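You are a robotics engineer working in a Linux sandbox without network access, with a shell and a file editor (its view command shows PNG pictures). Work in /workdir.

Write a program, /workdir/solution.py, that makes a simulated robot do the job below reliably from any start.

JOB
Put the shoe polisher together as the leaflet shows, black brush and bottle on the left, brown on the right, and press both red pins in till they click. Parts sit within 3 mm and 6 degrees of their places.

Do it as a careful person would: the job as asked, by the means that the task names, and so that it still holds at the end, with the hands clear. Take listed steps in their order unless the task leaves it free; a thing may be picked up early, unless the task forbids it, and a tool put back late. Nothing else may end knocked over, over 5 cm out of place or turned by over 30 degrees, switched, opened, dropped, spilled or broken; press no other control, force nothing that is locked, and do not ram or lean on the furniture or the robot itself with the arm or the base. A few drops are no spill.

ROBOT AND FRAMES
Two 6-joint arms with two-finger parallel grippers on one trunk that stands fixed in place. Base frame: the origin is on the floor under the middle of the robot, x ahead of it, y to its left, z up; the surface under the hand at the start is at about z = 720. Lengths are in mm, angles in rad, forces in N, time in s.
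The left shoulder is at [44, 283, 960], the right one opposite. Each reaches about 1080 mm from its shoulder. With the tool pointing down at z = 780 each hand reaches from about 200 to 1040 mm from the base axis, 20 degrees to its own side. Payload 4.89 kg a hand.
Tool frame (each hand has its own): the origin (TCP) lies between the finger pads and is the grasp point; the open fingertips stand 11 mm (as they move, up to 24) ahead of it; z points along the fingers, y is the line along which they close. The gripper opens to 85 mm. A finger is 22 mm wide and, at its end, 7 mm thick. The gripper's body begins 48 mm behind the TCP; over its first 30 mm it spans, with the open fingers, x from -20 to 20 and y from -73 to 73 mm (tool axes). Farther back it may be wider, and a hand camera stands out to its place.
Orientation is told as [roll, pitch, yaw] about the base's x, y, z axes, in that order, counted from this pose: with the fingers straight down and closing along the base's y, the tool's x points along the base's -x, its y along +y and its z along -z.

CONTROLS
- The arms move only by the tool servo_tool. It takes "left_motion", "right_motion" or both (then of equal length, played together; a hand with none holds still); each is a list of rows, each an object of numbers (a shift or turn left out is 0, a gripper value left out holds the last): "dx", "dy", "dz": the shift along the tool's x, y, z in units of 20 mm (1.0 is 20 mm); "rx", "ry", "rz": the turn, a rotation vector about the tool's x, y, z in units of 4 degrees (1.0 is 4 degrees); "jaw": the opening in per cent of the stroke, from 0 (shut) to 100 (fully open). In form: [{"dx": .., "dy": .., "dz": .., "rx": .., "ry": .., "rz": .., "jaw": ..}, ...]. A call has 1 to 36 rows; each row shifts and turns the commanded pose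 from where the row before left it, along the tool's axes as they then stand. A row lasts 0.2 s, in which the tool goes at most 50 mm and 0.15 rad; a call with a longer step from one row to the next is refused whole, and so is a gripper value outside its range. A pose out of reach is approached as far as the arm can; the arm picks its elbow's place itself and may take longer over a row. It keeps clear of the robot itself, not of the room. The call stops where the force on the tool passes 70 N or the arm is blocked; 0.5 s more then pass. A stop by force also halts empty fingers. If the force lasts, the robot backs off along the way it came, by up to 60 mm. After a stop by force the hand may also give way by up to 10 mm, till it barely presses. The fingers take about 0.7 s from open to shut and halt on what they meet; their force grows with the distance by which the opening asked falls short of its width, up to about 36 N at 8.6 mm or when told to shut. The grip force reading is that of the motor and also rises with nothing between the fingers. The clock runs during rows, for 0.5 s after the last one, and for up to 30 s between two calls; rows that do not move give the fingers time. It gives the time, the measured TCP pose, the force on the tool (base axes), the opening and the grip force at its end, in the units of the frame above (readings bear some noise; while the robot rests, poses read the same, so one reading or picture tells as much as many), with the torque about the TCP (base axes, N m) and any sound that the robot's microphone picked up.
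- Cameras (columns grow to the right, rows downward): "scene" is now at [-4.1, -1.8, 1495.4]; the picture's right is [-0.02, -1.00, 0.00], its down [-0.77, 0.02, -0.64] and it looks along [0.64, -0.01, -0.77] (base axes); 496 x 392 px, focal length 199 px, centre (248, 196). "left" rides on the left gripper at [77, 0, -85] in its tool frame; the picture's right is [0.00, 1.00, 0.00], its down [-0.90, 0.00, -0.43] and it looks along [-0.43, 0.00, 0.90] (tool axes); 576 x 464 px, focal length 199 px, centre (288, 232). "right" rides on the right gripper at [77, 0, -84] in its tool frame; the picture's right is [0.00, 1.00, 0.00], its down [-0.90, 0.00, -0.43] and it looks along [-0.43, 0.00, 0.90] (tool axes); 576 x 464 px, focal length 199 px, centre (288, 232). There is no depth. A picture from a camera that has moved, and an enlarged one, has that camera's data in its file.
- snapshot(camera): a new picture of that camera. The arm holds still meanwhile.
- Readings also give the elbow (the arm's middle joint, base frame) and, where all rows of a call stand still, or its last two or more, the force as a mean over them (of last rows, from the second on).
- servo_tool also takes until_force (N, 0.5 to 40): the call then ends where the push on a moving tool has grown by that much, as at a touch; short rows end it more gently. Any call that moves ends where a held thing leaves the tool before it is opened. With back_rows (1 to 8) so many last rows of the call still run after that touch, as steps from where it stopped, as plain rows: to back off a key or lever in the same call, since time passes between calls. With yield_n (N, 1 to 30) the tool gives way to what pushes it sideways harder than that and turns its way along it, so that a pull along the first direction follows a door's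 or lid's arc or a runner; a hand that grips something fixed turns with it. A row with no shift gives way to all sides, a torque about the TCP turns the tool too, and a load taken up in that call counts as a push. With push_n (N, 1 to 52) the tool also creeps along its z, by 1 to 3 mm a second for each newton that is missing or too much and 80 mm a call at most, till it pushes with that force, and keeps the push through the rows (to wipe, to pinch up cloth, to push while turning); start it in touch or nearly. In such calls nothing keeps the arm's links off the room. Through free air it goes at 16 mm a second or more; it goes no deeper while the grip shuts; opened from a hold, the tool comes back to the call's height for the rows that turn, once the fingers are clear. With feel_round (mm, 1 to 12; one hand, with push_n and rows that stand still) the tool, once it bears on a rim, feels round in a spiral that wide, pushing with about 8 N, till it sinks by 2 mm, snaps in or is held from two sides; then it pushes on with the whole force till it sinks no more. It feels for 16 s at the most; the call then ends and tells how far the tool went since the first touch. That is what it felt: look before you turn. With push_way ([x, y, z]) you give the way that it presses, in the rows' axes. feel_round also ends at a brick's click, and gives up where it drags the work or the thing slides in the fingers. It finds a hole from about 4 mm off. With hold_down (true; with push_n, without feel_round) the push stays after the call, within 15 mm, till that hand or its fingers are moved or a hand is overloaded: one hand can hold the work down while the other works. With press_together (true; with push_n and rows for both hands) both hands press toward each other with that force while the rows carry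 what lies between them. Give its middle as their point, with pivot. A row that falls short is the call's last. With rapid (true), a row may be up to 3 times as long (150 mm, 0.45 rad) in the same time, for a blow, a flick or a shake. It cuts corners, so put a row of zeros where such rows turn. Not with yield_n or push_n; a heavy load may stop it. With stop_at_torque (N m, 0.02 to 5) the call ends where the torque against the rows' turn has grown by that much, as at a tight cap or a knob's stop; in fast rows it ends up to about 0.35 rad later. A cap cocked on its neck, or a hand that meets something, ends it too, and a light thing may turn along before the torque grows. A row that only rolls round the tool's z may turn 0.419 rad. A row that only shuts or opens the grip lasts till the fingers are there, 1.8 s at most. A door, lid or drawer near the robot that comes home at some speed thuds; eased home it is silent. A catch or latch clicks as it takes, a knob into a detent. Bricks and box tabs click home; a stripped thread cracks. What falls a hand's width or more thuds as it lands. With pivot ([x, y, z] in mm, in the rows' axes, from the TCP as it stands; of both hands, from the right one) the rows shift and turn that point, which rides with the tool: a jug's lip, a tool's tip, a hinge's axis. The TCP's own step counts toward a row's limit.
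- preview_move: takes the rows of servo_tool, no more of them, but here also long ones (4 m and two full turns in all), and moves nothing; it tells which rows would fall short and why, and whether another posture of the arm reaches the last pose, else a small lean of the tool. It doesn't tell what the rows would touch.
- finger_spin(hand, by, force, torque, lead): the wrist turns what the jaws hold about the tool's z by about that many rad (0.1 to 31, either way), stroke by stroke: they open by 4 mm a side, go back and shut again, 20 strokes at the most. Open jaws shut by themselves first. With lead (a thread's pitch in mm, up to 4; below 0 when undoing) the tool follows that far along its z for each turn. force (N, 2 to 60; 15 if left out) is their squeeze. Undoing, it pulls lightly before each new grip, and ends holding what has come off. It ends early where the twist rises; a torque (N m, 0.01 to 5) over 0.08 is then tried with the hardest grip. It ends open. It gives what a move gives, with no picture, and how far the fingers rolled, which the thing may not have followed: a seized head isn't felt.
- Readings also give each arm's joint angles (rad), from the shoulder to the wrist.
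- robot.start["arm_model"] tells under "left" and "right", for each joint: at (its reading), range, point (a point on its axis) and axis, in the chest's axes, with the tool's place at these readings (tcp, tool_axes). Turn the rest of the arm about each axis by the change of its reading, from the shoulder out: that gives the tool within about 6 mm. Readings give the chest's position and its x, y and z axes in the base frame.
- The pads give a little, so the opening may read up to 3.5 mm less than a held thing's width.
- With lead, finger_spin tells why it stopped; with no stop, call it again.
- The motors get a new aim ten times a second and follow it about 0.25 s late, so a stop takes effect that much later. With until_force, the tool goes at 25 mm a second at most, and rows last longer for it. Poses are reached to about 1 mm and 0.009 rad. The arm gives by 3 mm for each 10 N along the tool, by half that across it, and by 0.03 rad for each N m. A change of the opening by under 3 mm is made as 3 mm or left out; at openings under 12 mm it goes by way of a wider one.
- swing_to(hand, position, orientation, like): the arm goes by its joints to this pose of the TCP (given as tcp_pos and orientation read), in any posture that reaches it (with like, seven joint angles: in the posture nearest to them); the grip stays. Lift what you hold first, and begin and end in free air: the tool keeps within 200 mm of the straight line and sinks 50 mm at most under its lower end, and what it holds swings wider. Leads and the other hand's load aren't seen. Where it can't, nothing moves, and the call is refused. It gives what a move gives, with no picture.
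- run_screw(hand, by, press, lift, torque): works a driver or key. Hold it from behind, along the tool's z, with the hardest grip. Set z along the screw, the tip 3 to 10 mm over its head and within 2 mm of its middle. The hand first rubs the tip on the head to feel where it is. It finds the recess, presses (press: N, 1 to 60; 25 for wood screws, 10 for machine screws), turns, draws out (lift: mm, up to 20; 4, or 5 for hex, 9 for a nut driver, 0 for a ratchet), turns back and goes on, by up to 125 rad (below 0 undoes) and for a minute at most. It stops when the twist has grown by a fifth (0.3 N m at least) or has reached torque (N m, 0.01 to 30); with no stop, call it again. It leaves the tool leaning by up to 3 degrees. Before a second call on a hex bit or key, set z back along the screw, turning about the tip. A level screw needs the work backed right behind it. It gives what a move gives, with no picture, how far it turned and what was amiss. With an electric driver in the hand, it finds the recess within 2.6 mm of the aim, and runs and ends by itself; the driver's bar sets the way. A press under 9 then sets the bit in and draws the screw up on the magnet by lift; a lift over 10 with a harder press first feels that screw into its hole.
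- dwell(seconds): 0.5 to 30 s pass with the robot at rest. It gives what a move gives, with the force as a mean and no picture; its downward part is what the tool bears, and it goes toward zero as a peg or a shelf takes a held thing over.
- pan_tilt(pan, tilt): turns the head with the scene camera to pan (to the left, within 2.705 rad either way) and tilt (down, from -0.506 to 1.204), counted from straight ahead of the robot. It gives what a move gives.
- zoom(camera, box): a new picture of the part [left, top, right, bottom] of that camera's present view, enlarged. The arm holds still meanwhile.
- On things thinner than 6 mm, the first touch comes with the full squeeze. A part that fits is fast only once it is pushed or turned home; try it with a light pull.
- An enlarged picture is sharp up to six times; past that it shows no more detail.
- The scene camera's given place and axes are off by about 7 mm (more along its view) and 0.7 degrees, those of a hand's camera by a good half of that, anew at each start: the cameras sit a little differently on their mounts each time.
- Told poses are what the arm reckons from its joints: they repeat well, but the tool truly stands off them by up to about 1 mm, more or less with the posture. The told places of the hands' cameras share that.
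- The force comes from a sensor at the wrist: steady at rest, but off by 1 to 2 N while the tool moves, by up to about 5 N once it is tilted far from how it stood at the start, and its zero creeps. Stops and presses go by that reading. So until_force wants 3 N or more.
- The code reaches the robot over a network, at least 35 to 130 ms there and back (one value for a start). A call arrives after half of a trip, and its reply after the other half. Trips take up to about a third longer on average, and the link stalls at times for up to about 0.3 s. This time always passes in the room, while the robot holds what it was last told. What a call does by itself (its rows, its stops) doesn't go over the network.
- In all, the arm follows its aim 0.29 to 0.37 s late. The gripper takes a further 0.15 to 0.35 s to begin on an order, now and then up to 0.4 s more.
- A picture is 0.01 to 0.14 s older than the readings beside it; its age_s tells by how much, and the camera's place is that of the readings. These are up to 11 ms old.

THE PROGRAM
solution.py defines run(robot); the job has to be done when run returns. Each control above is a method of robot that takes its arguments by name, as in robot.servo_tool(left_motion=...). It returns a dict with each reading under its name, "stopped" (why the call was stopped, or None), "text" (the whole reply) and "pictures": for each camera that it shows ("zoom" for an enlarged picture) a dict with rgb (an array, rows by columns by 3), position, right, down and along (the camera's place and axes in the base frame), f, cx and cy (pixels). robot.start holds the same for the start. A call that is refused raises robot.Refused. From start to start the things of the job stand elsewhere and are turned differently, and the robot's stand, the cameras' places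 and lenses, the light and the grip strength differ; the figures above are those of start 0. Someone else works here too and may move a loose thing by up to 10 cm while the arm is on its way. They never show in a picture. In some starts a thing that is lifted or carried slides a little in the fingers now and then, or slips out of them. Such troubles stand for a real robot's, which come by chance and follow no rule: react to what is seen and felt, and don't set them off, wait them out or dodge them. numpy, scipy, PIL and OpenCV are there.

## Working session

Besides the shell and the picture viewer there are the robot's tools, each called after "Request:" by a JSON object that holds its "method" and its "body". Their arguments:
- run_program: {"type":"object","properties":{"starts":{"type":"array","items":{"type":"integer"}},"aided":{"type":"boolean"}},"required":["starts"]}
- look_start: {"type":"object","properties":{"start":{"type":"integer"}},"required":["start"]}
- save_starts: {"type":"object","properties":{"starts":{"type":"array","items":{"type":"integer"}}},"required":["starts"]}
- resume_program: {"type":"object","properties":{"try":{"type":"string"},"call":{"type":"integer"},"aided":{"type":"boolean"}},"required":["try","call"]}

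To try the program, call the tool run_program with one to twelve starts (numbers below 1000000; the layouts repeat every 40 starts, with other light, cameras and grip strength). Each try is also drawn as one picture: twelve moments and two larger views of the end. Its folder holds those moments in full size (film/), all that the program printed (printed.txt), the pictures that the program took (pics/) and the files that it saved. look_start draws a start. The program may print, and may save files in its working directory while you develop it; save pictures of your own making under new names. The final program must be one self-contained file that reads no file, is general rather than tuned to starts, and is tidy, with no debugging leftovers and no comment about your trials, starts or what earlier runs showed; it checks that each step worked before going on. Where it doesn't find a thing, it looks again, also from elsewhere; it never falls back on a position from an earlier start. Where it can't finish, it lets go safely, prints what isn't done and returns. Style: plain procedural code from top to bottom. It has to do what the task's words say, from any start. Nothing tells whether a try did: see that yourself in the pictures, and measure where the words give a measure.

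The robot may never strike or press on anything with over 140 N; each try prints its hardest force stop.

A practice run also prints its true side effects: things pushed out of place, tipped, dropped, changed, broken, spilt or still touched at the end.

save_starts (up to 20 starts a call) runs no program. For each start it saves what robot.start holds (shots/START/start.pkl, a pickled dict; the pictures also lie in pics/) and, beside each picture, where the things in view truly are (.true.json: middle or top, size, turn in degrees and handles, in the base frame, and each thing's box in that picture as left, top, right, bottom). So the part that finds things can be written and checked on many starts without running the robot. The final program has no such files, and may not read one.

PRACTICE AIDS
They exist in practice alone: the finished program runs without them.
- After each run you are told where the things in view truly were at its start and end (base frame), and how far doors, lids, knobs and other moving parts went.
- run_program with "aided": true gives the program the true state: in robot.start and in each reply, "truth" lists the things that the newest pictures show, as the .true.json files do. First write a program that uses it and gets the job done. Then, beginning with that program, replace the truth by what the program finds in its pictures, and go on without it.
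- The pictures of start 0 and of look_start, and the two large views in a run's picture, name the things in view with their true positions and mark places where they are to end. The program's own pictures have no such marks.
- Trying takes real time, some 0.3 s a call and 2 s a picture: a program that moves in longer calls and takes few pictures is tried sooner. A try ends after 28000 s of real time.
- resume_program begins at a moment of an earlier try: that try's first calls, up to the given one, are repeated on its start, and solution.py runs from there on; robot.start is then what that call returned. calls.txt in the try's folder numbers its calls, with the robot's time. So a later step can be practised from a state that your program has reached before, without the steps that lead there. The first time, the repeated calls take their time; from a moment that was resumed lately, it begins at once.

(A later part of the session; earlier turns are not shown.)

```bash
cd /workdir && cat src/60_job*
```

```text
# ---------------------------------------------------------------- handling one part

def goal_at(pose, way, depth, push=10.0, **facts):
    """A place for a part: it goes there along `way`, the last `depth` mm of it inside or onto its seat."""
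    return {'pose': pose, 'way': way, 'depth': depth, 'travel': depth + 16, 'push': push, 'final': pose, **facts}


def misplacement(thing, goal, pose):
    """How far a part falls short of a pose and how far aside it is, at its foot unless it is a ring, and its turn."""
    hull = thing['form']['hull']
    foot = hull[hull[:, 2] < hull[:, 2].min() + 0.5].mean(0) * (thing['form']['kind'] != 'ring')
    miss = apply(pose, foot) - apply(thing['pose'], foot)
    short = miss @ goal['way']
    angle = degrees_between(thing['pose'][:3, 2], pose[:3, 2])
    if thing['name'] == 'guard':
        angle = np.degrees(np.linalg.norm(log(thing['pose'][:3, :3].T @ pose[:3, :3])))
    return short, np.linalg.norm(miss - short * goal['way']), angle


def stands_home(thing, goal):
    """Whether a pin, a bottle or a guard is seen upright and all the way down in its hole."""
    short, aside, angle = misplacement(thing, goal, goal['final'])
    return short < 3.2 and aside < 4.5 and angle < 8


def side_view(hand, thing, pose, opening):
    """Goes to a place beside and behind a tool pose and looks at a thing from there."""
    around = obstacles()
    places = [shifted(backed(pose, back), pose[:3, 1] * aside + Z * rise)
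              for back, rise in ((45, 0), (25, 45), (70, -15)) for aside in (65, -65, 40, -40)]
    for place in sorted(places, key=lambda place: -room(hand, [place], round(gap(hand)), around, 20))[:2]:
        if posture(hand, place) and travel(hand, place, opening):
            return [close_look(hand, thing)]
    return peek(hand, thing, [])


def approach(thing, job):
    """Goes over a thing and measures it from close by. Returns the plan as it then is, or None."""
    hand = job['hand']
    use(hand)
    views = side_view(hand, thing, backed(job['pick'], STAND_OFF), job['opening'])
    for _ in range(3):
        above = backed(job['pick'], STAND_OFF)
        if not travel(hand, above, job['opening']):
            thing['tried'].append((hand, job['pick']))
            return None
        views = views[-1:] + [close_look(hand, thing)]
        if not confirm(thing, views, max(FAIR - 0.08 * state['misses'], 0.3)):
            state['misses'] += 1
            forget(thing)
            return None
        job = plan(thing, job['goal'], hands=[hand], like=above)
        if not job:
            return None
        if close(above, backed(job['pick'], STAND_OFF), 25, 0.3):
            return job
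    return None


def take(thing, job):
    """Grips a thing and lifts it; notes in the plan how it sits in the hand, and tells whether it does."""
    hand, pick, grip = job['hand'], job['pick'], job['grip']
    thing['tried'].append((hand, pick))
    move(hand, backed(pick, 35), opening=job['opening'], rest=3 * (abs(gap(hand) - job['opening']) > 3))
    stopped = move(hand, backed(pick, 8), step=6, until_force=6) or move(hand, pick, step=2.5, until_force=6)
    if np.linalg.norm(tool(hand)[:3, 3] - pick[:3, 3]) < 3 or not stopped:
        set_jaw(hand, 0)
        if abs(gap(hand) - grip['width'] + 0.5) < 3.2 + 2 * (grip['entry'] is not grip['pose']):
            shift = (inv(tool(hand)) @ job['from'] - inv(grip['entry']))[:3, 3]
            job['held'] = shifted(inv(grip['pose']), shift * (1, 0, 1))
            snagged = move(hand, shifted(state['aim'][hand], 30 * job['lift']), step=5, until_force=20)
            if not snagged and holding(job):
                thing['tried'].pop()
                state['misses'] = 0
                return True
            if gap(hand) > 2:
                move(hand, pick, step=4, until_force=6)
        if gap(hand) > 2:
            set_jaw(hand, max(job['opening'], round(gap(hand)) + 6))
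    move(hand, backed(state['aim'][hand], STAND_OFF))
    return False


def holding(job):
    return abs(gap(job['hand']) - job['grip']['width'] + 0.5) < 3.2


def anchor(view):
    """Takes out of a view the little by which the polisher in it stands off its place."""
    offset = fit(SHAPES['polisher'], np.eye(4), [view], (1, 1, 0.7, 0, 0, 0), known()[1:], reaches=(2.5, 1.5, 1, 0.7))[0]
    base = state['base'][view['camera']]
    view['told'] = base @ inv(offset) @ inv(base) @ view['told']


def measure_held(thing, job):
    """Finds, with the cameras of both hands, how the part now sits in the fingers, in which it may have slid."""
    hand, form = job['hand'], thing['form']
    now = tool(hand)
    start = thing['pose'] = now @ job['held']
    views = peek(other_hand(hand), thing, [apply(now, state['seat'][hand][:3, 3])], now[:3, 1])
    views.append(close_look(hand, thing))
    for view in views:
        anchor(view)
    others, pads = known(thing), inv(job['held']) @ frame(Z * (fingertip(job['grip']['width']) - 6))
    firm, slack = (0.7, 1.2, 0.7, 2, 3, 2), (2.5, 1.2, 2.5, 2.5, 6, 2.5)
    pose, mark = settle(form, start, views, others, slack if len(views) > 1 else firm, 0, pads)
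    if len(views) > 1:
        sag = now[:3, 1] * now[2, 1] - Z
        starts = [(shifted(start, length * sag), 0) for length in (4, 8)] + [(start, 9)]
        starts += [(start @ pads @ frame(axes=turn(Y, angle)) @ inv(pads), 5) for angle in (-36, -24, -12, 12, 24, 36)]
        rivals = [settle(form, slid, views, others, slack, span, pads) for slid, span in starts]
        rivals.append(settle(form, start, views, others, slack, 0, pads, wide=True))
        pose, mark = best_fit([(pose, mark)] + rivals, min(form['lead'], 0.1))
    if mark > 0.4:
        thing['pose'], job['held'] = pose, inv(now) @ pose


def tool_for(thing, job):
    """The tool pose that sets the held part at its goal."""
    place = job['to']
    if thing['name'] != 'guard':
        rest = place[:3, :3].T @ job['put'][:3, :3] @ job['held'][:3, :3]
        place = place @ frame(axes=exp(Z * np.arctan2(rest[1, 0] - rest[0, 1], rest[0, 0] + rest[1, 1])))
    return place @ inv(job['held'])


def can_put(thing, job):
    """Plans the put anew if the part has slid in the fingers; tells whether it can still go home."""
    hand, goal, form = job['hand'], job['goal'], thing['form']
    if close(job['put'], tool_for(thing, job), 4, 0.1):
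        return True
    options = stances(twins(form, goal['pose']), inv(job['held']), job['put'])
    put = plan_put(hand, form, goal, job['grip'], options, obstacles(thing))
    job.update(put or {})
    ready = shifted(tool_for(thing, job), -goal['way'] * goal['travel'])
    return bool(put) or room(hand, [ready], job['grip']['width'], obstacles(thing)) > 0


def push_home(hand, home, goal):
    """Pushes along the goal's way, easing any side load; returns how far short of home the tool stopped."""
    way = goal['way']
    for firmness in (1, 1, 1.5, 2):
        start = state['aim'][hand]
        lengths = [(home[:3, 3] - start[:3, 3]) @ way]
        while lengths[-1] > -3:
            lengths.append(lengths[-1] - (2 if abs(lengths[-1] - goal['depth']) < 7 or lengths[-1] < 7 else 5))
        play(hand, [shifted(start, way * (lengths[0] - length)) for length in lengths[1:]],
             until_force=firmness * goal['push'])
        short = (home[:3, 3] - tool(hand)[:3, 3]) @ way
        if not 1.5 < short < goal['depth'] - 6 or gap(hand) < 2:
            break
        force = vec(*state['reply'][hand + '_contact_force'])
        move(hand, shifted(state['aim'][hand], 0.25 * (force - way * (way @ force))))
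    return short


def line_up(thing, job):
    """Carries the held part to just before its goal, till it is seen to be in line; tells whether it still can go in."""
    hand, goal = job['hand'], job['goal']
    for again in range(5):
        if not holding(job) or not can_put(thing, job):
            return False
        home = tool_for(thing, job)
        ready = shifted(home, -goal['way'] * goal['travel'])
        use(hand)
        if again and close(ready, tool(hand), 4, 0.08):
            return not move(hand, ready, shifted(home, -goal['way'] * (goal['depth'] + 8)), rest=2) and holding(job)
        travel(hand, ready, load=(thing, job['held']))
        if holding(job) and goal['depth']:
            measure_held(thing, job)
    return False


def bring_home(thing, job):
    """Carries the held part to its goal and pushes it in; tells whether it went in."""
    hand, goal, form = job['hand'], job['goal'], thing['form']
    way, rim = goal['way'], goal['depth'] - 6
    state['heard'] = ''
    for attempt in range(4):
        if not line_up(thing, job):
            return False
        home = tool_for(thing, job)
        job['short'] = push_home(hand, home, goal)
        if goal['depth'] and job['short'] > rim and holding(job):
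            here = state['aim'][hand]
            play(hand, [here] * 2, push_n=goal['push'], feel_round=2.5 if form['kind'] == 'pin' else 4 + attempt,
                 push_way=[float(v) for v in way @ here[:3, :3]])
            job['short'] = push_home(hand, home, goal)
        thing['pose'] = tool(hand) @ job['held']
        if not holding(job):
            return False
        if not goal['depth'] or form['kind'] == 'ring' and job['short'] < rim - 4:
            return True
        if form['kind'] != 'ring' and job['short'] < rim:
            measure_held(thing, job)
            use(hand)
            short, aside, angle = misplacement(thing, goal, goal['pose'])
            if short < rim + 1 and aside < 4 and angle < 15:
                return True
        move(hand, shifted(state['aim'][hand], -way * (goal['travel'] - job['short'])), step=8)
    return False


def let_go(hand, opening):
    if gap(hand) > 2:
        set_jaw(hand, max(opening, round(gap(hand)) + 4))
    move(hand, backed(state['aim'][hand], 20), step=7)
    move(hand, backed(state['aim'][hand], STAND_OFF - 20), rest=2)


def lay_down(thing, job):
    """Puts a part that won't go in back where it was taken."""
    hand = job['hand']
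    use(hand)
    back = tool_for(thing, dict(job, to=job['from'], put=job['pick']))
    if room(hand, [shifted(back, 40 * job['lift']), back], job['grip']['width'], obstacles(thing)) < -1:
        back = job['pick']
    travel(hand, shifted(back, 40 * job['lift']), load=(thing, job['held']))
    if gap(hand) > 2:
        move(hand, back, step=3, until_force=5)
    thing['pose'] = tool(hand) @ job['held']
    thing['tried'].append((hand, job['pick']))
    let_go(hand, job['opening'])


def transfer(thing, job):
    """Takes a thing to the goal of a plan. Returns the plan if it was left there, or else None."""
    job = approach(thing, job)
    if not job:
        return None
    if take(thing, job):
        hand = job['hand']
        state['carried'] = thing, job
        job['kept'] = bring_home(thing, job)
        state['carried'] = None
        if job['kept'] or gap(hand) < 2:
            thing['pose'] = tool(hand) @ job['held']
            let_go(hand, job['release'])
            use(hand)
            short, aside, _ = misplacement(thing, job['goal'], job['goal']['pose'])
            if job['kept'] or aside < 10 and short < job['goal']['travel']:
                return job
            print(f"The {thing['name']} slipped out of the fingers.")
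            forget(thing)
            return None
        lay_down(thing, job)
    look_again(thing)
    return None


def seen_at_rest(hand, thing):
    """Measures a part that a hand has just left; tells whether it is there."""
    views = [close_look(hand, thing)]
    views += peek(hand, thing, eyes_of(views))
    return confirm(thing, views, 0.35) or confirm(thing, views + peek(hand, thing, eyes_of(views)), 0.35)


def fingertips_at(hand, thing, point, contact, choices, opening):
    """Of the given tool axes the pose with the most room that has a spot of the fingertips on a point."""
    around = obstacles(thing)
    poses = [frame(point - axes @ (contact(axes) + Z * fingertip(opening)), axes) for axes in choices]
    return max(poses, key=lambda pose: room(hand, [pose, backed(pose, 45)], opening, around, 3))


def push_ring(hand, thing, goal, force):
    """Pushes a ring along the shaft with the fingers astride it; tells whether it then is home."""
    way = goal['way']
    face = goal['pose'][:3, 3] - way * thing['form']['thickness'] / 2 - 3 * Z
    choices = [turn(X, 12 * way[1]) @ turn(Z, yaw * way[1]) @ DOWN for yaw in (90, -90)]
    home = fingertips_at(hand, thing, face, lambda axes: 11 * X * np.sign(way @ axes[:, 0]), choices, 16)
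    start = shifted(home, -way * (max(misplacement(thing, goal, goal['pose'])[0], 0) + 10))
    if not travel(hand, shifted(start, 55 * Z), opening=16) or move(hand, start, step=5, until_force=6):
        move(hand, shifted(start, 55 * Z))
        return False
    move(hand, shifted(home, 4 * way), step=2.5, until_force=force)
    short = (home[:3, 3] - tool(hand)[:3, 3]) @ way
    thing['pose'] = shifted(goal['pose'], -way * short)
    move(hand, shifted(state['aim'][hand], -6 * way), shifted(state['aim'][hand], 55 * Z - 6 * way), step=15)
    return abs(short) < 2.5


def press_pin(hand, thing, goal, force):
    """Presses a pin that stands in its hole down with the shut fingers; tells whether it has clicked."""
    choices = [turn(Z, goal['side'] * yaw) @ DOWN for yaw in (-90, 90, 0, -45, 45)]
    pose = fingertips_at(hand, thing, apply(goal['final'], 8 * Z), lambda axes: -4 * goal['side'] * axes[1, 0] * X, choices, 0)
    if travel(hand, backed(pose, 45), opening=0):
        move(hand, backed(pose, 18))
        move(hand, backed(pose, -14), step=1.5, until_force=force)
        thing['pose'] = shifted(goal['final'], Z * max(tool(hand)[2, 3] - pose[2, 3], 0))
        move(hand, backed(pose, 45), opening=40, rest=2)
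    return 'snap' in state['heard'] or 'click' in state['heard']


def secure(thing, job):
    """Checks a part that was left at its goal, helps a ring or a pin home, and tells whether it is home."""
    hand, goal, kind = job['hand'], job['goal'], thing['form']['kind']
    felt = job['kept'] and (press_pin(hand, thing, goal, 35) if kind == 'pin' else kind == 'ring' and job['short'] < 1.5)
    for force in (10, 20, 30):
        left_at = thing['pose']
        seen = seen_at_rest(hand, thing)
        short, aside, _ = misplacement(thing, goal, goal['final'])
        if kind == 'ring' and (job['kept'] or seen and aside < 4):
            if not seen or aside > 4:
                thing['pose'], short = left_at, 0.0
            if felt and short < 2.2 or push_ring(hand, thing, goal, force):
                return True
        elif not seen:
            if not felt:
                forget(thing)
            return felt
        elif kind == 'pin' and aside < 4 and short > 3:
            felt = press_pin(hand, thing, goal, 32 + force / 4)
        else:
            return stands_home(thing, goal) or felt and aside < 4
    return False


# ---------------------------------------------------------------- making room

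# The space in which parts are brought to the polisher.
LANES = solids([block((0, 0, 60), (75, 300, 60))])


def free_places(thing, ways):
    """Poses in which a thing could lie on the mat clear of everything, the best first."""
    form = thing['form']
    group = join(known(thing) + state['cradles'] + [LANES] + ways)
    pins = [pin['pose'][:2, 3] for pin in without(loose('pin'), thing)]
    found = []
    for x in range(-170, 160, 15):
        for y in range(-420, 421, 30):
            for yaw in range(0, {'bottle': 1, 'ring': 180}.get(form['kind'], 360), 45):
                pose = frame((x, y, 0), turn(Z, yaw)) @ form['rests'][0]
                placed = apply(pose, form['hull'])
                if over(MAT, placed[placed[:, 2] < 4] * 1.02).all():
                    space = clearance(group, form['cloud'], pose, 45)
                    crowding = sum(max(200 - np.linalg.norm(pin - (x, y)), 0) / 10 for pin in pins)
                    if space > 6:
                        found.append((np.linalg.norm(thing['pose'][:2, 3] - (x, y)) / 40 + x / 15 + crowding - space, yaw, pose))
    return sorted(found, key=lambda entry: entry[0])


def own_step(thing, steps):
    return min((step for step in steps if step['name'] == thing['name']),
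               key=lambda step: np.linalg.norm(step['pose'][:3, 3] - thing['pose'][:3, 3]))


def plan_later(thing, goal, steps, whole=True):
    """The plan for a thing, or only for its pick, as it will be once the steps before its own are done."""
    now, before = state['things'], [step for step in steps if step['number'] < goal['number']]
    gone = [min(loose(step['name']), default=None, key=lambda other: apart(other['pose'], step['pose'])) for step in before]
    state['things'] = without(now, thing.get('was'), *gone, *loose('guard'))
    state['things'] += [{'name': step['name'], 'form': SHAPES[step['name']], 'pose': step['final'], 'fitted': step['number']}
                        for step in before]
    job = plan(thing, goal if whole else None)
    state['things'] = now
    return job


def set_aside(thing, goal, steps, keep_clear=None):
    """A plan to lay a thing on a free part of the mat, in a way from which it can be taken to its goal later.

    It is kept clear of the hand's way in the plan keep_clear.
    """
    if not plan(thing, None):
        return None
    tested, best = [], (np.inf, None)
    ways = [solids(gripper_shape(keep_clear['opening']), backed(keep_clear[end], length))
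            for end in ('pick', 'put') for length in (0, 30, STAND_OFF)] if keep_clear else []
    for _, yaw, pose in free_places(thing, ways):
        if len(tested) > 40 or any(was == yaw and np.linalg.norm(pose - other) < 110 for was, other in tested):
            continue
        tested.append((yaw, pose))
        later = plan_later(dict(thing, pose=pose, tried=[], was=thing), goal, steps)
        job = later and plan(thing, goal_at(shifted(pose, 4 * Z * (thing['name'] == 'pin')), -Z, 0, 5))
        if job and job['cost'] + later['cost'] < best[0]:
            best = job['cost'] + later['cost'], job
        if best[0] < 3 + 0.15 * len(tested):
            break
    return best[1]


def shoves(thing):
    """Shifts along the table that give a thing more room, the best first."""
    form, pose, around = thing['form'], shifted(thing['pose'], 2.5 * Z), obstacles(thing)
    crowd = join(known(thing) + state['cradles'] + [LANES])
    snug, middle = load_room(form, [pose], around), MAT['pose'][:2, 3]
    bounds = np.maximum(abs(pose[:2, 3] - middle) + 1, MAT['half'][:2] - 20)
    found = []
    for angle, length in product(range(0, 360, 15), (15, 25, 40, 60)):
        path = [shifted(pose, turn(Z, angle) @ X * part) for part in np.linspace(5, length, 6)]
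        if (abs(path[-1][:2, 3] - middle) < bounds).all() and load_room(form, path, around) > min(snug, 1.5) - 1:
            points = apply(path[-1], form['few skin'][:, :3])
            found.append((np.minimum(distance(crowd, points), 40).mean(), turn(Z, angle) @ X, length))
    return sorted(found, key=lambda entry: -entry[0]) if snug > -2.5 and not cradle(form, thing['pose']) else []


def shove(thing):
    """Pushes a thing that can't be gripped along the table with the shut fingers; tells whether it tried."""
    spot, hand = thing['pose'][:3, 3], nearer_hand(thing['pose'][:3, 3])
    body, around = solids(thing['form']['blocks'], thing['pose']), obstacles(thing)
    for (_, way, length), sign in product(shoves(thing), (1, -1)):
        axes = np.c_[sign * way, sign * np.cross(way, Z), -Z]
        start = frame((*spot[:2], ground(spot) + 3 + fingertip(0)), axes)
        while clearance(body, hand_cloud(0), start, 5) < 4:
            start = shifted(start, -2 * way)
        poses = [shifted(start, step) for step in (60 * Z, 30 * Z, 12 * Z, *np.linspace(0 * way, (length + 5) * way, 6))]
        if room(hand, poses, 0, around) > 1.5:
            use(hand)
            if travel(hand, poses[0], opening=0) and not move(hand, start, step=4, until_force=5):
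                move(hand, poses[-1], step=3, until_force=8)
                move(hand, shifted(state['aim'][hand], -3 * way))
            thing['pose'] = shifted(thing['pose'], way * max(way @ (tool(hand) - start)[:3, 3] - 2, 0))
            move(hand, shifted(state['aim'][hand], 60 * Z))
            look_again(thing)
            return True
    return False


def loosen(things, goal, by_force):
    """With no plan for any of the things, measures anew what lies round them and their goal, or shoves one of these."""
    spots = [goal['pose']] + [thing['pose'] for thing in things]
    near = [other for other in loose(*PARTS) if min(apart(other['pose'], spot) for spot in spots) < 130]
    near.sort(key=lambda other: min(apart(other['pose'], spot) for spot in spots))
    if not by_force or not any(shove(other) for other in blocked(things[0], goal) + near):
        for other in near:
            look_again(other)


def second_opinion(name):
    """Searches the table for the real parts, in case those that can't be taken are only look-alikes."""
    things = loose(name)
    for thing in things:
        thing['name'] = 'look-alike'
    search(1)
    for thing in things:
        if missing(name):
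            thing['name'] = name
        else:
            forget(thing)


def awkward(guard, steps):
    """Whether a guard lies against another part, or will be hard to take once the other parts are on."""
    parts = [solids(other['form']['blocks'], other['pose']) for other in without(loose(*PARTS), guard)]
    if parts and clearance(join(parts), guard['form']['cloud'], guard['pose'], 4) < 3:
        return True
    later = plan_later(guard, own_step(guard, steps), steps, whole=False)
    return not later or later['cost'] > 3.5


def make_room(thing, steps, cost):
    """A loose thing without which the plan for a part would cost clearly less, and a plan to set it aside."""
    goal = steps[0]
    near = blocked(thing, goal)
    near += sorted((other for other in without(loose(*PARTS), thing, *near) if other['form']['kind'] != 'ring' and
                    min(apart(other['pose'], thing['pose']), apart(other['pose'], goal['pose'])) < 220),
                   key=lambda other: apart(other['pose'], thing['pose']))
    for group in [[other] for other in near] + [near] * (len(near) > 1):
        freed = plan(thing, goal, group)
        if not freed or freed['cost'] > cost - 1:
            continue
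        for other in group[::-1]:
            fewer = len(group) > 1 and plan(thing, goal, without(group, other))
            if fewer and fewer['cost'] < min(freed['cost'] + 1, cost - 1):
                group, freed = without(group, other), fewer
        for other in group:
            aside = set_aside(other, own_step(other, steps), steps, freed)
            if aside:
                return other, aside
    return None


def next_move(things, steps):
    """The thing to take next and its plan: one of `things` for the first step, or else something out of the way."""
    goal, hard = steps[0], []
    for thing in sorted(things, key=lambda thing: apart(thing['pose'], goal['pose'])):
        job = plan(thing, goal)
        if job and job['cost'] < 3.2:
            return thing, job
        hard.append((job['cost'] if job else np.inf, thing, job))
    hard.sort(key=lambda entry: entry[0])
    for cost, thing, job in hard:
        clearing = make_room(thing, steps, cost)
        if clearing or cost < 6:
            return clearing or (thing, job)
        aside = not blocked(thing, goal) and set_aside(thing, goal, steps)
        if aside:
            return thing, aside
    return hard[0][1:]


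# ---------------------------------------------------------------- the job

def leaflet_steps():
    """The goals of the parts in the leaflet's order."""
    steps, reach = [], COLLAR
    for left, right in (('flange',) * 2, ('black brush', 'brown brush'), ('spacer',) * 2, ('buff',) * 2, ('flange',) * 2):
        thickness = SHAPES[left]['thickness']
        for name, side in ((left, 1), (right, -1)):
            pose = frame((0, side * (reach + thickness / 2), SHAFT_HEIGHT), ALONG_Y)
            steps.append(goal_at(pose, -side * Y, SHAFT_END - reach, name=name, side=side))
        reach += thickness
    for side in (1, -1):
        seated = frame(PIN_HOLE * (1, side, 1) + 8 * Z)
        steps.append(goal_at(shifted(seated, 10 * Z), -Z, 10, 6, name='pin', side=side, final=seated))
    for name, side in (('black bottle', 1), ('brown bottle', -1)):
        steps.append(goal_at(frame(WELL * (1, side, 1) + 19 * Z), -Z, 18, name=name, side=side))
    for side in (1, -1):
        tongue = SOCKET * (1, side, 1) - 17 * Z
        steps.append(goal_at(frame(tongue + GUARD_MIDDLE), -Z, 17, name='guard', side=side,
                             final=frame(tongue, turn(Y, -1.5)) @ frame(GUARD_MIDDLE)))
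    return [dict(step, number=number) for number, step in enumerate(steps, 1)]


def still_to_do(steps):
    """The steps whose part isn't home; a bottle or a guard that has left its place counts as loose again."""
    for thing in state['things']:
        if thing['fitted'] and thing['form']['kind'] in ('bottle', 'guard'):
            thing['fitted'] *= stands_home(thing, steps[thing['fitted'] - 1])
    return [step for step in steps if not any(thing['fitted'] == step['number'] for thing in state['things'])]


def carry_out(thing, job):
    """Does a planned move and notes what came of it; tells whether the thing was left at the plan's goal."""
    job = transfer(thing, job)
    if job and 'number' in job['goal']:
        thing['fitted'] = job['goal']['number']
        if not secure(thing, job):
            thing['fitted'] = 0
        else:
            thing['pose'] = job['goal']['final']
    elif job and not seen_at_rest(job['hand'], thing):
        forget(thing)
    thing['mark'] = 0.0
    return bool(job)


def clear_a_guard(steps, wanted):
    """Sets aside one guard for which `wanted` holds and that hasn't been moved yet; tells whether it tried."""
    for guard in loose('guard'):
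        if 'cleared' not in guard and wanted(guard):
            guard['cleared'], spot = True, guard['pose'][:3, 3] * (1, 1, 0)
            job = set_aside(guard, own_step(guard, steps), steps)
            if job:
                carry_out(guard, job)
                if any(missing(name) for name in PARTS) and not missing('guard'):
                    state['lost at'] = spot
                    search(0)
                return True
    return False


def assemble(steps):
    """Works through the steps in their order, with a limited number of efforts for each."""
    efforts, searches, stuck = np.zeros(len(steps) + 1), 0, 0
    while True:
        keep_watch()
        todo = still_to_do(steps)
        if not todo or efforts[todo[0]['number']] >= 24:
            return
        efforts[todo[0]['number']] += 1
        things = loose(todo[0]['name'])
        if not any(missing(name) for name in PARTS):
            searches = 0
        elif searches < 4 or not things and searches < 8:
            searches += 1
            if searches < 3 or not clear_a_guard(todo, lambda guard: guard['pose'][2, 2] < 0.95):
                search(searches % 4 - 1)
            continue
        if not things:
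            return
        if len(todo) == len(steps) and clear_a_guard(todo, lambda guard: awkward(guard, todo)):
            continue
        thing, job = next_move(things, todo)
        if not job:
            loosen(things, todo[0], stuck > 0)
        stuck = 0 if job and carry_out(thing, job) else stuck + 1
        if stuck % 4 == 3:
            second_opinion(todo[0]['name'])


def begin(robot):
    """Starts with the job's frame on the table under the hands, till the polisher is found."""
    start = robot.start
    cameras = HANDS + ('scene',)
    state.clear()
    state.update(robot=robot, reply=start, heard='', misses=0, carried=None, things=[], cradles=[],
                 base={camera: frame((700, 0, 729)) for camera in cameras},
                 mount={camera: np.eye(4) for camera in cameras},
                 lens={camera: optics(camera, start['pictures'][camera]) for camera in cameras})
    state['aim'] = {hand: tool(hand) for hand in HANDS}
    state['seat'] = {hand: inv(tool(hand)) @ viewpoint(state['lens'][hand]) for hand in HANDS}


def run(robot):
    begin(robot)
    steps = leaflet_steps()
    try:
        if find_polisher() and survey():
            assemble(steps)
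        else:
            print('The polisher was not found.')
    except robot.Refused as refusal:
        print('The robot refused a call:', refusal)
        if state['carried']:
            lay_down(*state['carried'])
    for hand in HANDS:
        park(hand)
    for step in still_to_do(steps):
        print(f"Not done: the {step['name']} on the {'left' if step['side'] > 0 else 'right'} is not fitted.")
```

```bash
cd /workdir && cat src/10_base.py src/20_motion.py src/40_table.py
```

```text
"""Assembles the shoe polisher in the leaflet's order.

Both hand cameras are calibrated on the polisher. Every part is found by fitting
its shape to pictures, gripped in a way that is checked against a model of the
table, measured again in the fingers, fitted by feel and checked in its place.
Lengths are in mm, angles in rad unless a name says degrees.
"""
from functools import lru_cache
from itertools import product

import cv2
import numpy as np
from scipy.spatial import ConvexHull
from scipy.spatial.distance import cdist
from scipy.spatial.transform import Rotation

HANDS = ('left', 'right')
SIDE = {'left': 1, 'right': -1}
X, Y, Z = np.eye(3)
DOWN = np.diag([-1.0, 1.0, -1.0])

state = {}


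# ---------------------------------------------------------------- geometry

def vec(*values):
    return np.array(values, float)


def unit(v):
    return v / np.maximum(np.linalg.norm(v, axis=-1, keepdims=True), 1e-9)


def turn(axis, degrees):
    return Rotation.from_rotvec(np.radians(degrees) * np.asarray(axis, float)).as_matrix()


def exp(rotvec):
    return Rotation.from_rotvec(rotvec).as_matrix()


def log(matrix):
    return Rotation.from_matrix(matrix).as_rotvec()


def swing(a, b):
    """The shortest rotation that takes direction a to direction b."""
    axis = np.cross(a, b)
    if np.linalg.norm(axis) < 1e-6:
        return np.eye(3) if a @ b > 0 else turn(unit(np.cross(a, vec(0.3, 0.5, 0.8))), 180)
    return exp(unit(axis) * np.arctan2(np.linalg.norm(axis), a @ b))


def frame(position=(0, 0, 0), axes=np.eye(3)):
    pose = np.eye(4)
    pose[:3, :3], pose[:3, 3] = axes, position
    return pose


def inv(pose):
    return frame(-pose[:3, :3].T @ pose[:3, 3], pose[:3, :3].T)


def apply(pose, points):
    return np.asarray(points, float) @ pose[:3, :3].T + pose[:3, 3]


def shifted(pose, shift):
    return frame(pose[:3, 3] + shift, pose[:3, :3])


def close(first, second, length, angle):
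    """Whether two poses differ by less than a length and an angle."""
    change = inv(first) @ second
    return np.linalg.norm(change[:3, 3]) < length and np.linalg.norm(log(change[:3, :3])) < angle


def apart(first, second):
    """The distance of two poses as seen from above."""
    return np.linalg.norm(first[:2, 3] - second[:2, 3])


def without(things, *left_out):
    return [thing for thing in things if not any(thing is other for other in left_out)]


def degrees_between(a, b):
    return np.degrees(np.arccos(np.clip(unit(a) @ unit(b), -1, 1)))


# ---------------------------------------------------------------- arm

SHOULDER = vec(60, 420, 960)
WRIST_OFFSET, UPPER_ARM, FOREARM, WRIST_LINK, TOOL_LENGTH = 134, 425, 392, 100, 242
PAD_GIVE = 1.0


def posture(hand, pose):
    """The wrist's roll and the places of the arm's joints for a tool pose, or None if it is out of easy reach."""
    mirror, base = vec(1, SIDE[hand], 1), state['base'][hand]
    pose = base @ pose
    along, across = pose[:3, 2] * mirror, pose[:3, 0] * mirror
    wrist = pose[:3, 3] * mirror - TOOL_LENGTH * along
    offset = wrist - SHOULDER
    radius = np.hypot(offset[0], offset[1])
    if radius < 210 or wrist[0] < 190 or wrist[1] < -300:
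        return None
    bearing = np.arctan2(offset[1], offset[0]) + np.arcsin(WRIST_OFFSET / radius)
    ahead, normal = vec(np.cos(bearing), np.sin(bearing), 0), vec(-np.sin(bearing), np.cos(bearing), 0)
    if abs(along @ normal) > 0.9:
        return None
    link = unit((along @ ahead) * Z - along[2] * ahead)
    knuckle = wrist - WRIST_LINK * link + WRIST_OFFSET * normal
    out, up = (knuckle - SHOULDER) @ ahead, knuckle[2] - SHOULDER[2]
    span = np.hypot(out, up)
    roll = np.arctan2(np.linalg.det([link, across, along]), -link @ across)
    if not 230 < span < UPPER_ARM + FOREARM - 8 or out < 60 or abs(roll) > 2.97:
        return None
    lift = np.arctan2(up, out) + np.arccos((UPPER_ARM ** 2 + span ** 2 - FOREARM ** 2) / (2 * UPPER_ARM * span))
    elbow = SHOULDER + UPPER_ARM * (np.cos(lift) * ahead + np.sin(lift) * Z)
    joints = np.vstack([wrist, wrist - WRIST_LINK * link, np.linspace(knuckle, elbow, 5)]) * mirror
    return {'roll': roll, 'bearing': bearing, 'joints': apply(inv(base), joints)}


def tool(hand):
    """The measured pose of a tool."""
    reply = state['reply']
    axes = Rotation.from_euler('xyz', reply[hand + '_orientation']).as_matrix() @ DOWN
    return inv(state['base'][hand]) @ frame(reply[hand + '_tcp_pos'], axes)


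def gap(hand):
    return state['reply'][hand + '_finger_gap']


def other_hand(hand):
    return HANDS[1 - HANDS.index(hand)]


def arm_solids(hand):
    arm = posture(hand, tool(hand))
    links = [solids([block(joint, (55, 55, 55), radius=55) for joint in arm['joints']])] if arm else []
    return join([solids(gripper_shape(gap(hand)), tool(hand))] + links)


def between(hand, start, end, step=35.0):
    """Poses on the straight way from start to end; the wrist rolls the way its joint allows."""
    lean = [log(swing(-Z, pose[:3, 2])) for pose in (start, end)]
    upright = [exp(-tilt) @ pose[:3, :3] @ DOWN for tilt, pose in zip(lean, (start, end))]
    yaw = [np.arctan2(axes[1, 0], axes[0, 0]) for axes in upright]
    spin = (yaw[1] - yaw[0] + np.pi) % (2 * np.pi) - np.pi
    arms = [posture(hand, pose) for pose in (start, end)]
    if all(arms):
        wanted = SIDE[hand] * sum(sign * (arm['roll'] + arm['bearing']) for sign, arm in zip((-1, 1), arms))
        spin += 2 * np.pi * np.round((wanted - spin) / (2 * np.pi))
    shift = end[:3, 3] - start[:3, 3]
    angle = np.degrees(np.hypot(spin, np.linalg.norm(lean[1] - lean[0])))
    count = int(np.ceil(max(np.linalg.norm(shift) / step, angle / 7, 0.5)))
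    return [frame(start[:3, 3] + t * shift,
                  exp(lean[0] + t * (lean[1] - lean[0])) @ exp(Z * (yaw[0] + t * spin)) @ DOWN)
            for t in np.arange(1, count + 1) / count]


def play(hand, poses, opening=None, **options):
    """Runs the tool through closely spaced poses and keeps track of its commanded pose."""
    for first in range(0, len(poses), 36):
        rows, start = [], state['aim'][hand]
        aim = start
        for pose in poses[first:first + 36]:
            step = inv(aim) @ pose
            values = [*step[:3, 3] / 20, *np.degrees(log(step[:3, :3])) / 4]
            rows.append(dict(zip(('dx', 'dy', 'dz', 'rx', 'ry', 'rz'), (round(float(v), 5) for v in values))))
            aim = pose
        if opening is not None:
            rows[0]['jaw'] = float(np.clip(opening / 0.85, 0, 100))
        reply = state['reply'] = state['robot'].servo_tool(**{hand + '_motion': rows}, **options)
        state['heard'] += reply['text'].lower()
        if 'left the tool' in reply['text']:
            state['reply'] = state['robot'].dwell(seconds=1.0)
        now = tool(hand)
        if reply['stopped'] or 'push_n' in options:
            way = unit(aim[:3, 3] - start[:3, 3])
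            on_line = shifted(start, way * (way @ (now[:3, 3] - start[:3, 3])))
            straight = 'push_n' not in options and np.allclose(on_line[:3, :3], now[:3, :3], atol=0.03)
            state['aim'][hand] = on_line if straight and np.linalg.norm(on_line - now) < 2.5 else now
            return reply['stopped']
        if np.linalg.norm(reply[hand + '_contact_force']) < 4:
            miss, twist = now[:3, 3] - aim[:3, 3], log(now[:3, :3] @ aim[:3, :3].T)
            aim = frame(aim[:3, 3] + miss - np.clip(miss, -0.55, 0.55),
                        exp(twist - np.clip(twist, -0.005, 0.005)) @ aim[:3, :3])
        state['aim'][hand] = aim
    return None


def move(hand, *targets, step=35.0, opening=None, rest=0, **options):
    """Goes through the target poses in straight lines; returns why it stopped early, if it did."""
    poses = [state['aim'][hand]]
    for target in targets:
        poses += between(hand, poses[-1], target, step)
    return play(hand, poses[1:] + poses[-1:] * rest, opening, **options)


def set_jaw(hand, opening):
    play(hand, [state['aim'][hand]] * (3 + int(abs(opening - gap(hand)) / 22)), opening)


# ---------------------------------------------------------------- what is on the table

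# In the order of search: what is found is masked out of the pictures for the smaller things after it.
KIT = {'leaflet': 2, 'guard': 2, 'buff': 2, 'black brush': 1, 'brown brush': 1, 'black bottle': 1,
       'brown bottle': 1, 'bowl': 1, 'nail brush': 1, 'spacer': 2, 'pin': 2, 'flange': 4, 'post': 2, 'stand': 2}
PARTS = [name for name in KIT if SHAPES[name]['kind'] != 'fixture']
WORK_AREA = vec(-225, -580), vec(260, 560)
MAT_AREA = vec(-180, -440), vec(165, 440)
SIDE_AREAS = [(vec(-225, -700), vec(260, -480)), (vec(-225, 480), vec(260, 700))]
BACK_AREA = vec(230, -560), vec(450, 400)
AREAS = {'leaflet': [BACK_AREA], 'guard': [WORK_AREA], 'pin': [WORK_AREA], 'bowl': SIDE_AREAS,
         'nail brush': SIDE_AREAS, 'post': [MAT_AREA], 'stand': [MAT_AREA]}

# Where a hand's camera looks from (for the left hand): its place, the tool's yaw, and its lean about x and y.
OUTLOOKS = (((0, 440, 330), -90, -15, 0), ((-30, 300, 350), 0, 0, 0), ((-240, 170, 270), 0, 0, -18),
            ((50, 110, 310), 0, 0, -20), ((-20, 70, 280), 90, 15, 0), ((20, 150, 260), -150, 0, 0))


def new_thing(name, pose):
    """Notes a thing. 'fitted' will be the number of its step, 'mark' how well the head's camera last saw it."""
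    thing = {'name': name, 'form': SHAPES[name], 'pose': pose, 'fitted': 0, 'mark': 0.0, 'tried': []}
    state['things'].append(thing)
    if not any(np.linalg.norm(group['centre'][0, :2] - pose[:2, 3]) < 15 for group in state['cradles']):
        state['cradles'] += cradle(thing['form'], pose)
    return thing


def forget(thing):
    state['things'] = without(state['things'], thing)
    state['lost at'] = thing['pose'][:3, 3] * (1, 1, 0)


def loose(*names):
    return [thing for thing in state['things'] if thing['name'] in names and not thing['fitted']]


def known(*left_out):
    """The solids of all things but those named."""
    return [solids(thing['form']['blocks'], thing['pose']) for thing in without(state['things'], *left_out)]


def obstacles(*left_out):
    return join(known(*left_out) + state['cradles'] + [solids([MAT, TABLE])])


def look(camera, point=None, radius=0.0, scale=1.0):
    """A picture enlarged round a point, or of all that lies ahead of the fingers."""
    lens = state['lens'][camera]
    size = lens['limit'] + 1
    middle, half = size * (0.5, 0.38), size * 0.38
    if point is not None:
        eye = viewpoint(lens) if camera == 'scene' else tool(camera) @ state['seat'][camera] @ state['mount'][camera]
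        seen = apply(inv(eye), point)
        depth = max(seen[2], 30)
        half = size * np.clip(radius * lens['f'] * np.linalg.norm(seen) / depth ** 2 / size[1], 1 / 12, 0.499)
        middle = project(lens, seen)
    middle = np.clip(middle, half, size - half)
    reply = state['robot'].zoom(camera=camera, box=[float(edge) for edge in (*(middle - half), *(middle + half))])
    view = develop(camera, next(iter(reply['pictures'].values())), scale)
    view['screens'] = [solids(gripper_shape(gap(hand)), tool(hand)) if hand == camera else arm_solids(hand) for hand in HANDS]
    return view


def rebase(camera, change):
    """Moves the job's frame as one camera's arm reckons it."""
    state['base'][camera] = state['base'][camera] @ change
    if camera in HANDS:
        state['aim'][camera] = inv(change) @ state['aim'][camera]


def park(hand):
    spot = inv(state['base'][hand]) @ frame((400, SIDE[hand] * 600, 1100), DOWN)
    if np.linalg.norm(state['aim'][hand] - spot) > 10:
        travel(hand, spot)


def use(hand):
    park(other_hand(hand))


def first_views():
    """One view after the other of the whole table: from the head, turned several ways, and then from high hands."""
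    for pan, tilt in ((0.0, 0.85), (0.3, 0.8), (-0.3, 0.8), (0.0, 0.95)):
        state['robot'].pan_tilt(pan=pan, tilt=tilt)
        state['lens']['scene'] = optics('scene', state['robot'].snapshot(camera='scene')['pictures']['scene'])
        yield look('scene', np.zeros(3), 480)
    for hand in HANDS:
        yield from tour(hand, [((-150, 80, 470), 0, 0, -10)])


def find_polisher():
    """Finds the polisher and makes its frame the frame of the job."""
    for hand in HANDS:
        park(hand)
    for view in first_views():
        for pose, _ in seek(SHAPES['polisher'], [view], [], (-330, -400), (330, 400)):
            level = frame((*pose[:2, 3], 0), swing(X, unit(pose[:3, 0] * (1, 1, 0))))
            for camera in state['base']:
                rebase(camera, level)
            new_thing('polisher', np.eye(4))
            return True
    return False


def mask_own_hand(hand, views):
    """Notes anew where the open hand is in its own views, once the job's frame has moved."""
    for view in views:
        pose = inv(state['base'][hand]) @ view['told'] @ inv(state['seat'][hand])
        view['screens'] = [solids(gripper_shape(85), pose)]


def calibrate(hand, views, height_doubt):
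    """Fits the polisher's place and the seat of a hand's camera to views from several sides."""
    for span, reaches in ((35, (3,)), (8, (2.5, 2)), (0, (1.5, 1, 0.7, 0.5))):
        pose, support, seat = fit(SHAPES['polisher'], np.eye(4), views, (20, 20, height_doubt, 0.3, 0.3, 3), span=span,
                                  reaches=reaches, mount_doubt=(4, 4, 4, 0.6, 0.6, 0.6))
        rebase(hand, pose)
        mask_own_hand(hand, views)
        state['mount'][hand] = state['mount'][hand] @ seat
    return support > 0.5


def feel_height(hand):
    """Corrects the polisher's height, which pictures tell least well, by a light touch on its top."""
    touch, error = frame((-36, 0, WELL[2] + fingertip(0) - PAD_GIVE), DOWN), np.inf
    if travel(hand, shifted(touch, 25 * Z), opening=0) and move(hand, shifted(touch, -14 * Z), step=2.5, until_force=5):
        play(hand, [state['aim'][hand]] * 4, push_n=4)
        error = tool(hand)[2, 3] - touch[2, 3]
    move(hand, shifted(state['aim'][hand], 70 * Z))
    if abs(error) < 10:
        rebase(hand, frame(error * Z))
    return abs(error) < 10


def head_views():
    """Enlarged views of the whole table from the head, with both arms out of the way."""
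    for hand in HANDS:
        park(hand)
    return [look('scene', vec(0, across, 20), 200) for across in (0, 330, -350)]


def calibrate_head(views):
    state['base']['scene'] = state['base']['left'].copy()
    landmarks = shape(SHAPES['polisher']['blocks'] + [block(MAT['pose'][:3, 3] * (1, 1, 0), MAT['half'] * (1, 1, 0))], 14)
    for span, reaches in ((35, (5,)), (0, (5, 3, 2, 1.5))):
        seat = fit(landmarks, np.eye(4), views, np.zeros(6), span=span, reaches=reaches,
                   mount_doubt=(7, 7, 10, 0.8, 0.8, 0.8))[2]
        state['mount']['scene'] = state['mount']['scene'] @ seat


def tour(hand, outlooks, close_ups=None):
    """Takes a wide view from each outlook, and close-ups of the polisher if a list for them is given."""
    use(hand)
    side, views = SIDE[hand], []
    for place, yaw, roll, pitch in outlooks:
        axes = turn(X, side * roll) @ turn(Y, pitch) @ turn(Z, side * yaw) @ DOWN
        pose = frame(vec(*place) * (1, side, 1) - axes @ state['seat'][hand][:3, 3], axes)
        if posture(hand, pose) and travel(hand, pose, opening=85):
            views.append(look(hand))
            if close_ups is not None:
                close_ups.append(look(hand, vec(0, side * 60, 70), 115))
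    return views


def missing(name):
    return KIT[name] - sum(thing['name'] == name for thing in state['things'])


def add_missing(names, views):
    """Searches the views for those of the named things that aren't all known."""
    behind_mat = [solids([block((270, 0, 8), (100, 600, 8))])]
    for name in names:
        for low, high in AREAS.get(name, [MAT_AREA, WORK_AREA]):
            others = known() + behind_mat * (name == 'stand')
            for pose, _ in seek(SHAPES[name], views, others, low, high, missing(name)) if missing(name) else ():
                in_cradle = state['cradles'] and distance(join(state['cradles']), pose[None, :3, 3])[0] < 15
                if name in PARTS or not in_cradle:
                    new_thing(name, pose)


def calibration_tour(hand):
    """Calibrates a hand's camera, if need be on a second round; returns the wide views, or none if it failed."""
    close_ups = []
    for outlooks in (OUTLOOKS, [(vec(*place) + (-40, -30, 30), *rest) for place, *rest in OUTLOOKS]):
        views = tour(hand, outlooks, close_ups)
        if calibrate(hand, close_ups, 8):
            if feel_height(hand):
                calibrate(hand, close_ups, 0.05)
            mask_own_hand(hand, views)
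            return views
    return []


def survey():
    """Calibrates the cameras on the polisher and finds the kit."""
    views = []
    for hand in HANDS:
        more = calibration_tour(hand)
        if not more:
            return False
        views += more
    from_head = head_views() + [look('scene', vec(250, -80, 60), 480)]
    calibrate_head(from_head)
    add_missing(KIT, views + from_head)
    for thing in list(state['things']):
        if thing['name'] in ('post', 'stand') and missing(thing['name']):
            new_thing(thing['name'], shifted(thing['pose'], -2 * thing['pose'][1, 3] * Y))
    return True


def close_look(hand, thing):
    """An enlarged view of a thing; a coarse one of a brush, in which the bristles merge into one outline."""
    return look(hand, thing['pose'][:3, 3], 1.25 * thing['form']['size'] + 18, 0.25 if 'brush' in thing['name'] else 1.0)


def eyes_of(views):
    return [viewpoint(view)[:3, 3] for view in views]


def go_to_see(hand, points, eyes, left_out=(), reach=250, face=0 * Z):
    """Takes a hand to where its camera sees most of the points, from another side than the given eyes.

    It would rather not look edge-on at a surface with the normal `face`.
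    """
    spot, arm = points.mean(0), arm_solids(other_hand(hand))
    screens, around = join(known(*left_out) + [arm]), join([obstacles(), arm])
    choices = []
    for farther, bearing, dip in product((0, 100), range(0, 360, 30), (12, 25, 42, 65)):
        sight, axes = turn(Z, bearing) @ turn(Y, dip) @ X, turn(Z, bearing) @ turn(Y, dip - 60) @ DOWN
        eye = spot - (reach + farther) * sight
        pose = frame(eye - axes @ state['seat'][hand][:3, 3], axes)
        if posture(hand, pose):
            angles = [degrees_between(sight, other - spot) for other in eyes]
            gain = min([60] + angles + [180 - angle for angle in angles]) / 100 + 0.6 * min(abs(face @ sight), 0.7)
            effort = np.linalg.norm(pose[:3, 3] - tool(hand)[:3, 3]) / 4000 + np.linalg.norm(axes - tool(hand)[:3, :3]) / 30
            choices.append((hidden(screens, points, eye).mean() - gain + effort + farther / 800 + 0.1 * (dip < 20), pose))
    for _, pose in sorted(choices, key=lambda choice: choice[0]):
        if room(hand, [pose], 85, around, 45) > 40 and route(hand, pose, 85)[0] > -3:
            return travel(hand, pose, opening=85)
    return False


def peek(hand, thing, eyes, face=0 * Z):
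    """One more close view of a thing, as a list; a pin's thin shank counts as much as its head."""
    points = apply(thing['pose'], thing['form']['few edges'][:, 0])
    if thing['name'] == 'pin':
        points = np.vstack([points, apply(thing['pose'], np.linspace(-12 * Z, -34 * Z, len(points)))])
    if thing['form']['kind'] == 'ring' and not thing['fitted']:
        face = thing['pose'][:3, 2]
    return [close_look(hand, thing)] if go_to_see(hand, points, eyes, [thing], face=face) else []


def nearer_hand(point):
    return 'left' if apply(state['base']['left'], point)[1] > 0 else 'right'


def look_round(spot):
    """Wide views of a spot on the table from three sides."""
    hand, views = nearer_hand(spot), []
    use(hand)
    points = np.array([spot + (x, y, 20) for x in range(-90, 91, 30) for y in range(-90, 91, 30)])
    for _ in range(3):
        if go_to_see(hand, points, eyes_of(views), reach=300):
            views.append(look(hand, spot, 190))
    return views


def search(level):
    """Looks for the missing parts: round the place where one was lost, or else all over the table."""
    if level == 0 and 'lost at' in state:
        views = look_round(state['lost at'])
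    else:
        offset = np.random.default_rng(int(state['reply']['time_s'])).uniform(-45, 45, 3) * (1, 1, 0)
        views = [view for hand in HANDS
                 for view in tour(hand, [(offset + place, *rest) for place, *rest in OUTLOOKS[:5]])]
    add_missing(PARTS, views + head_views())


def confirm(thing, views, least=FAIR):
    """Updates a thing's pose from close views; tells whether it is there."""
    if not views:
        return False
    form, others = thing['form'], known(thing)
    pose, mark = settle(form, thing['pose'], views, others, (3, 3, 3, 5, 5, 5))
    if mark < SURE + 0.1 * (form['kind'] == 'guard'):
        spot = thing['pose'][:2, 3]
        rivals = [settle(form, thing['pose'], views, others, (5, 5, 4, 6, 6, 6), span, wide=wide)
                  for span, wide in ((10, False), (0, True))]
        rivals += seek(form, views, others, spot - 0.6 * form['size'], spot + 0.6 * form['size']) if not thing['fitted'] else []
        pose, mark = best_fit([(pose, mark)] + rivals, form['lead'] * (mark > least))
    if mark > least and cradle(form, pose) and degrees_between(pose[:3, 2], pose[:3, 2] * (1, 1, 0)) < 7:
        level = swing(pose[:3, 2], unit(pose[:3, 2] * (1, 1, 0))) @ pose[:3, :3]
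        pose = frame((*pose[:2, 3], ground(pose[:3, 3]) + 0.97 * form['radius']), level)
        pose = settle(form, pose, views, others, (3, 3, 0.15, 1, 1, 4), basis=frame(axes=level.T))[0]
    if mark > least:
        thing.update(pose=pose, mark=0.0)
    return mark > least


def look_again(thing):
    """Measures a thing anew from two sides; forgets it if it isn't there."""
    hand = nearer_hand(thing['pose'][:3, 3])
    use(hand)
    views = peek(hand, thing, [])
    views += peek(hand, thing, eyes_of(views))
    if not confirm(thing, views) and not confirm(thing, views + peek(hand, thing, eyes_of(views))):
        forget(thing)


def keep_watch():
    """Checks from the head that all that can move is where it was, and looks again at what is not."""
    views, changed = head_views(), []
    for thing in state['things']:
        if thing['name'] in PARTS and (not thing['fitted'] or thing['form']['kind'] in ('bottle', 'guard')):
            view = min(views, key=lambda view: np.linalg.norm(
                project(view, apply(inv(viewpoint(view)), thing['pose'][:3, 3])) - view['limit'] / 2))
            mark = settle(thing['form'], thing['pose'], [view], known(thing), np.ones(6))[1]
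            changed += [thing] * (mark < 0.75 * thing['mark'] - 0.05)
            thing['mark'] = mark
    for thing in changed:
        look_again(thing)
```

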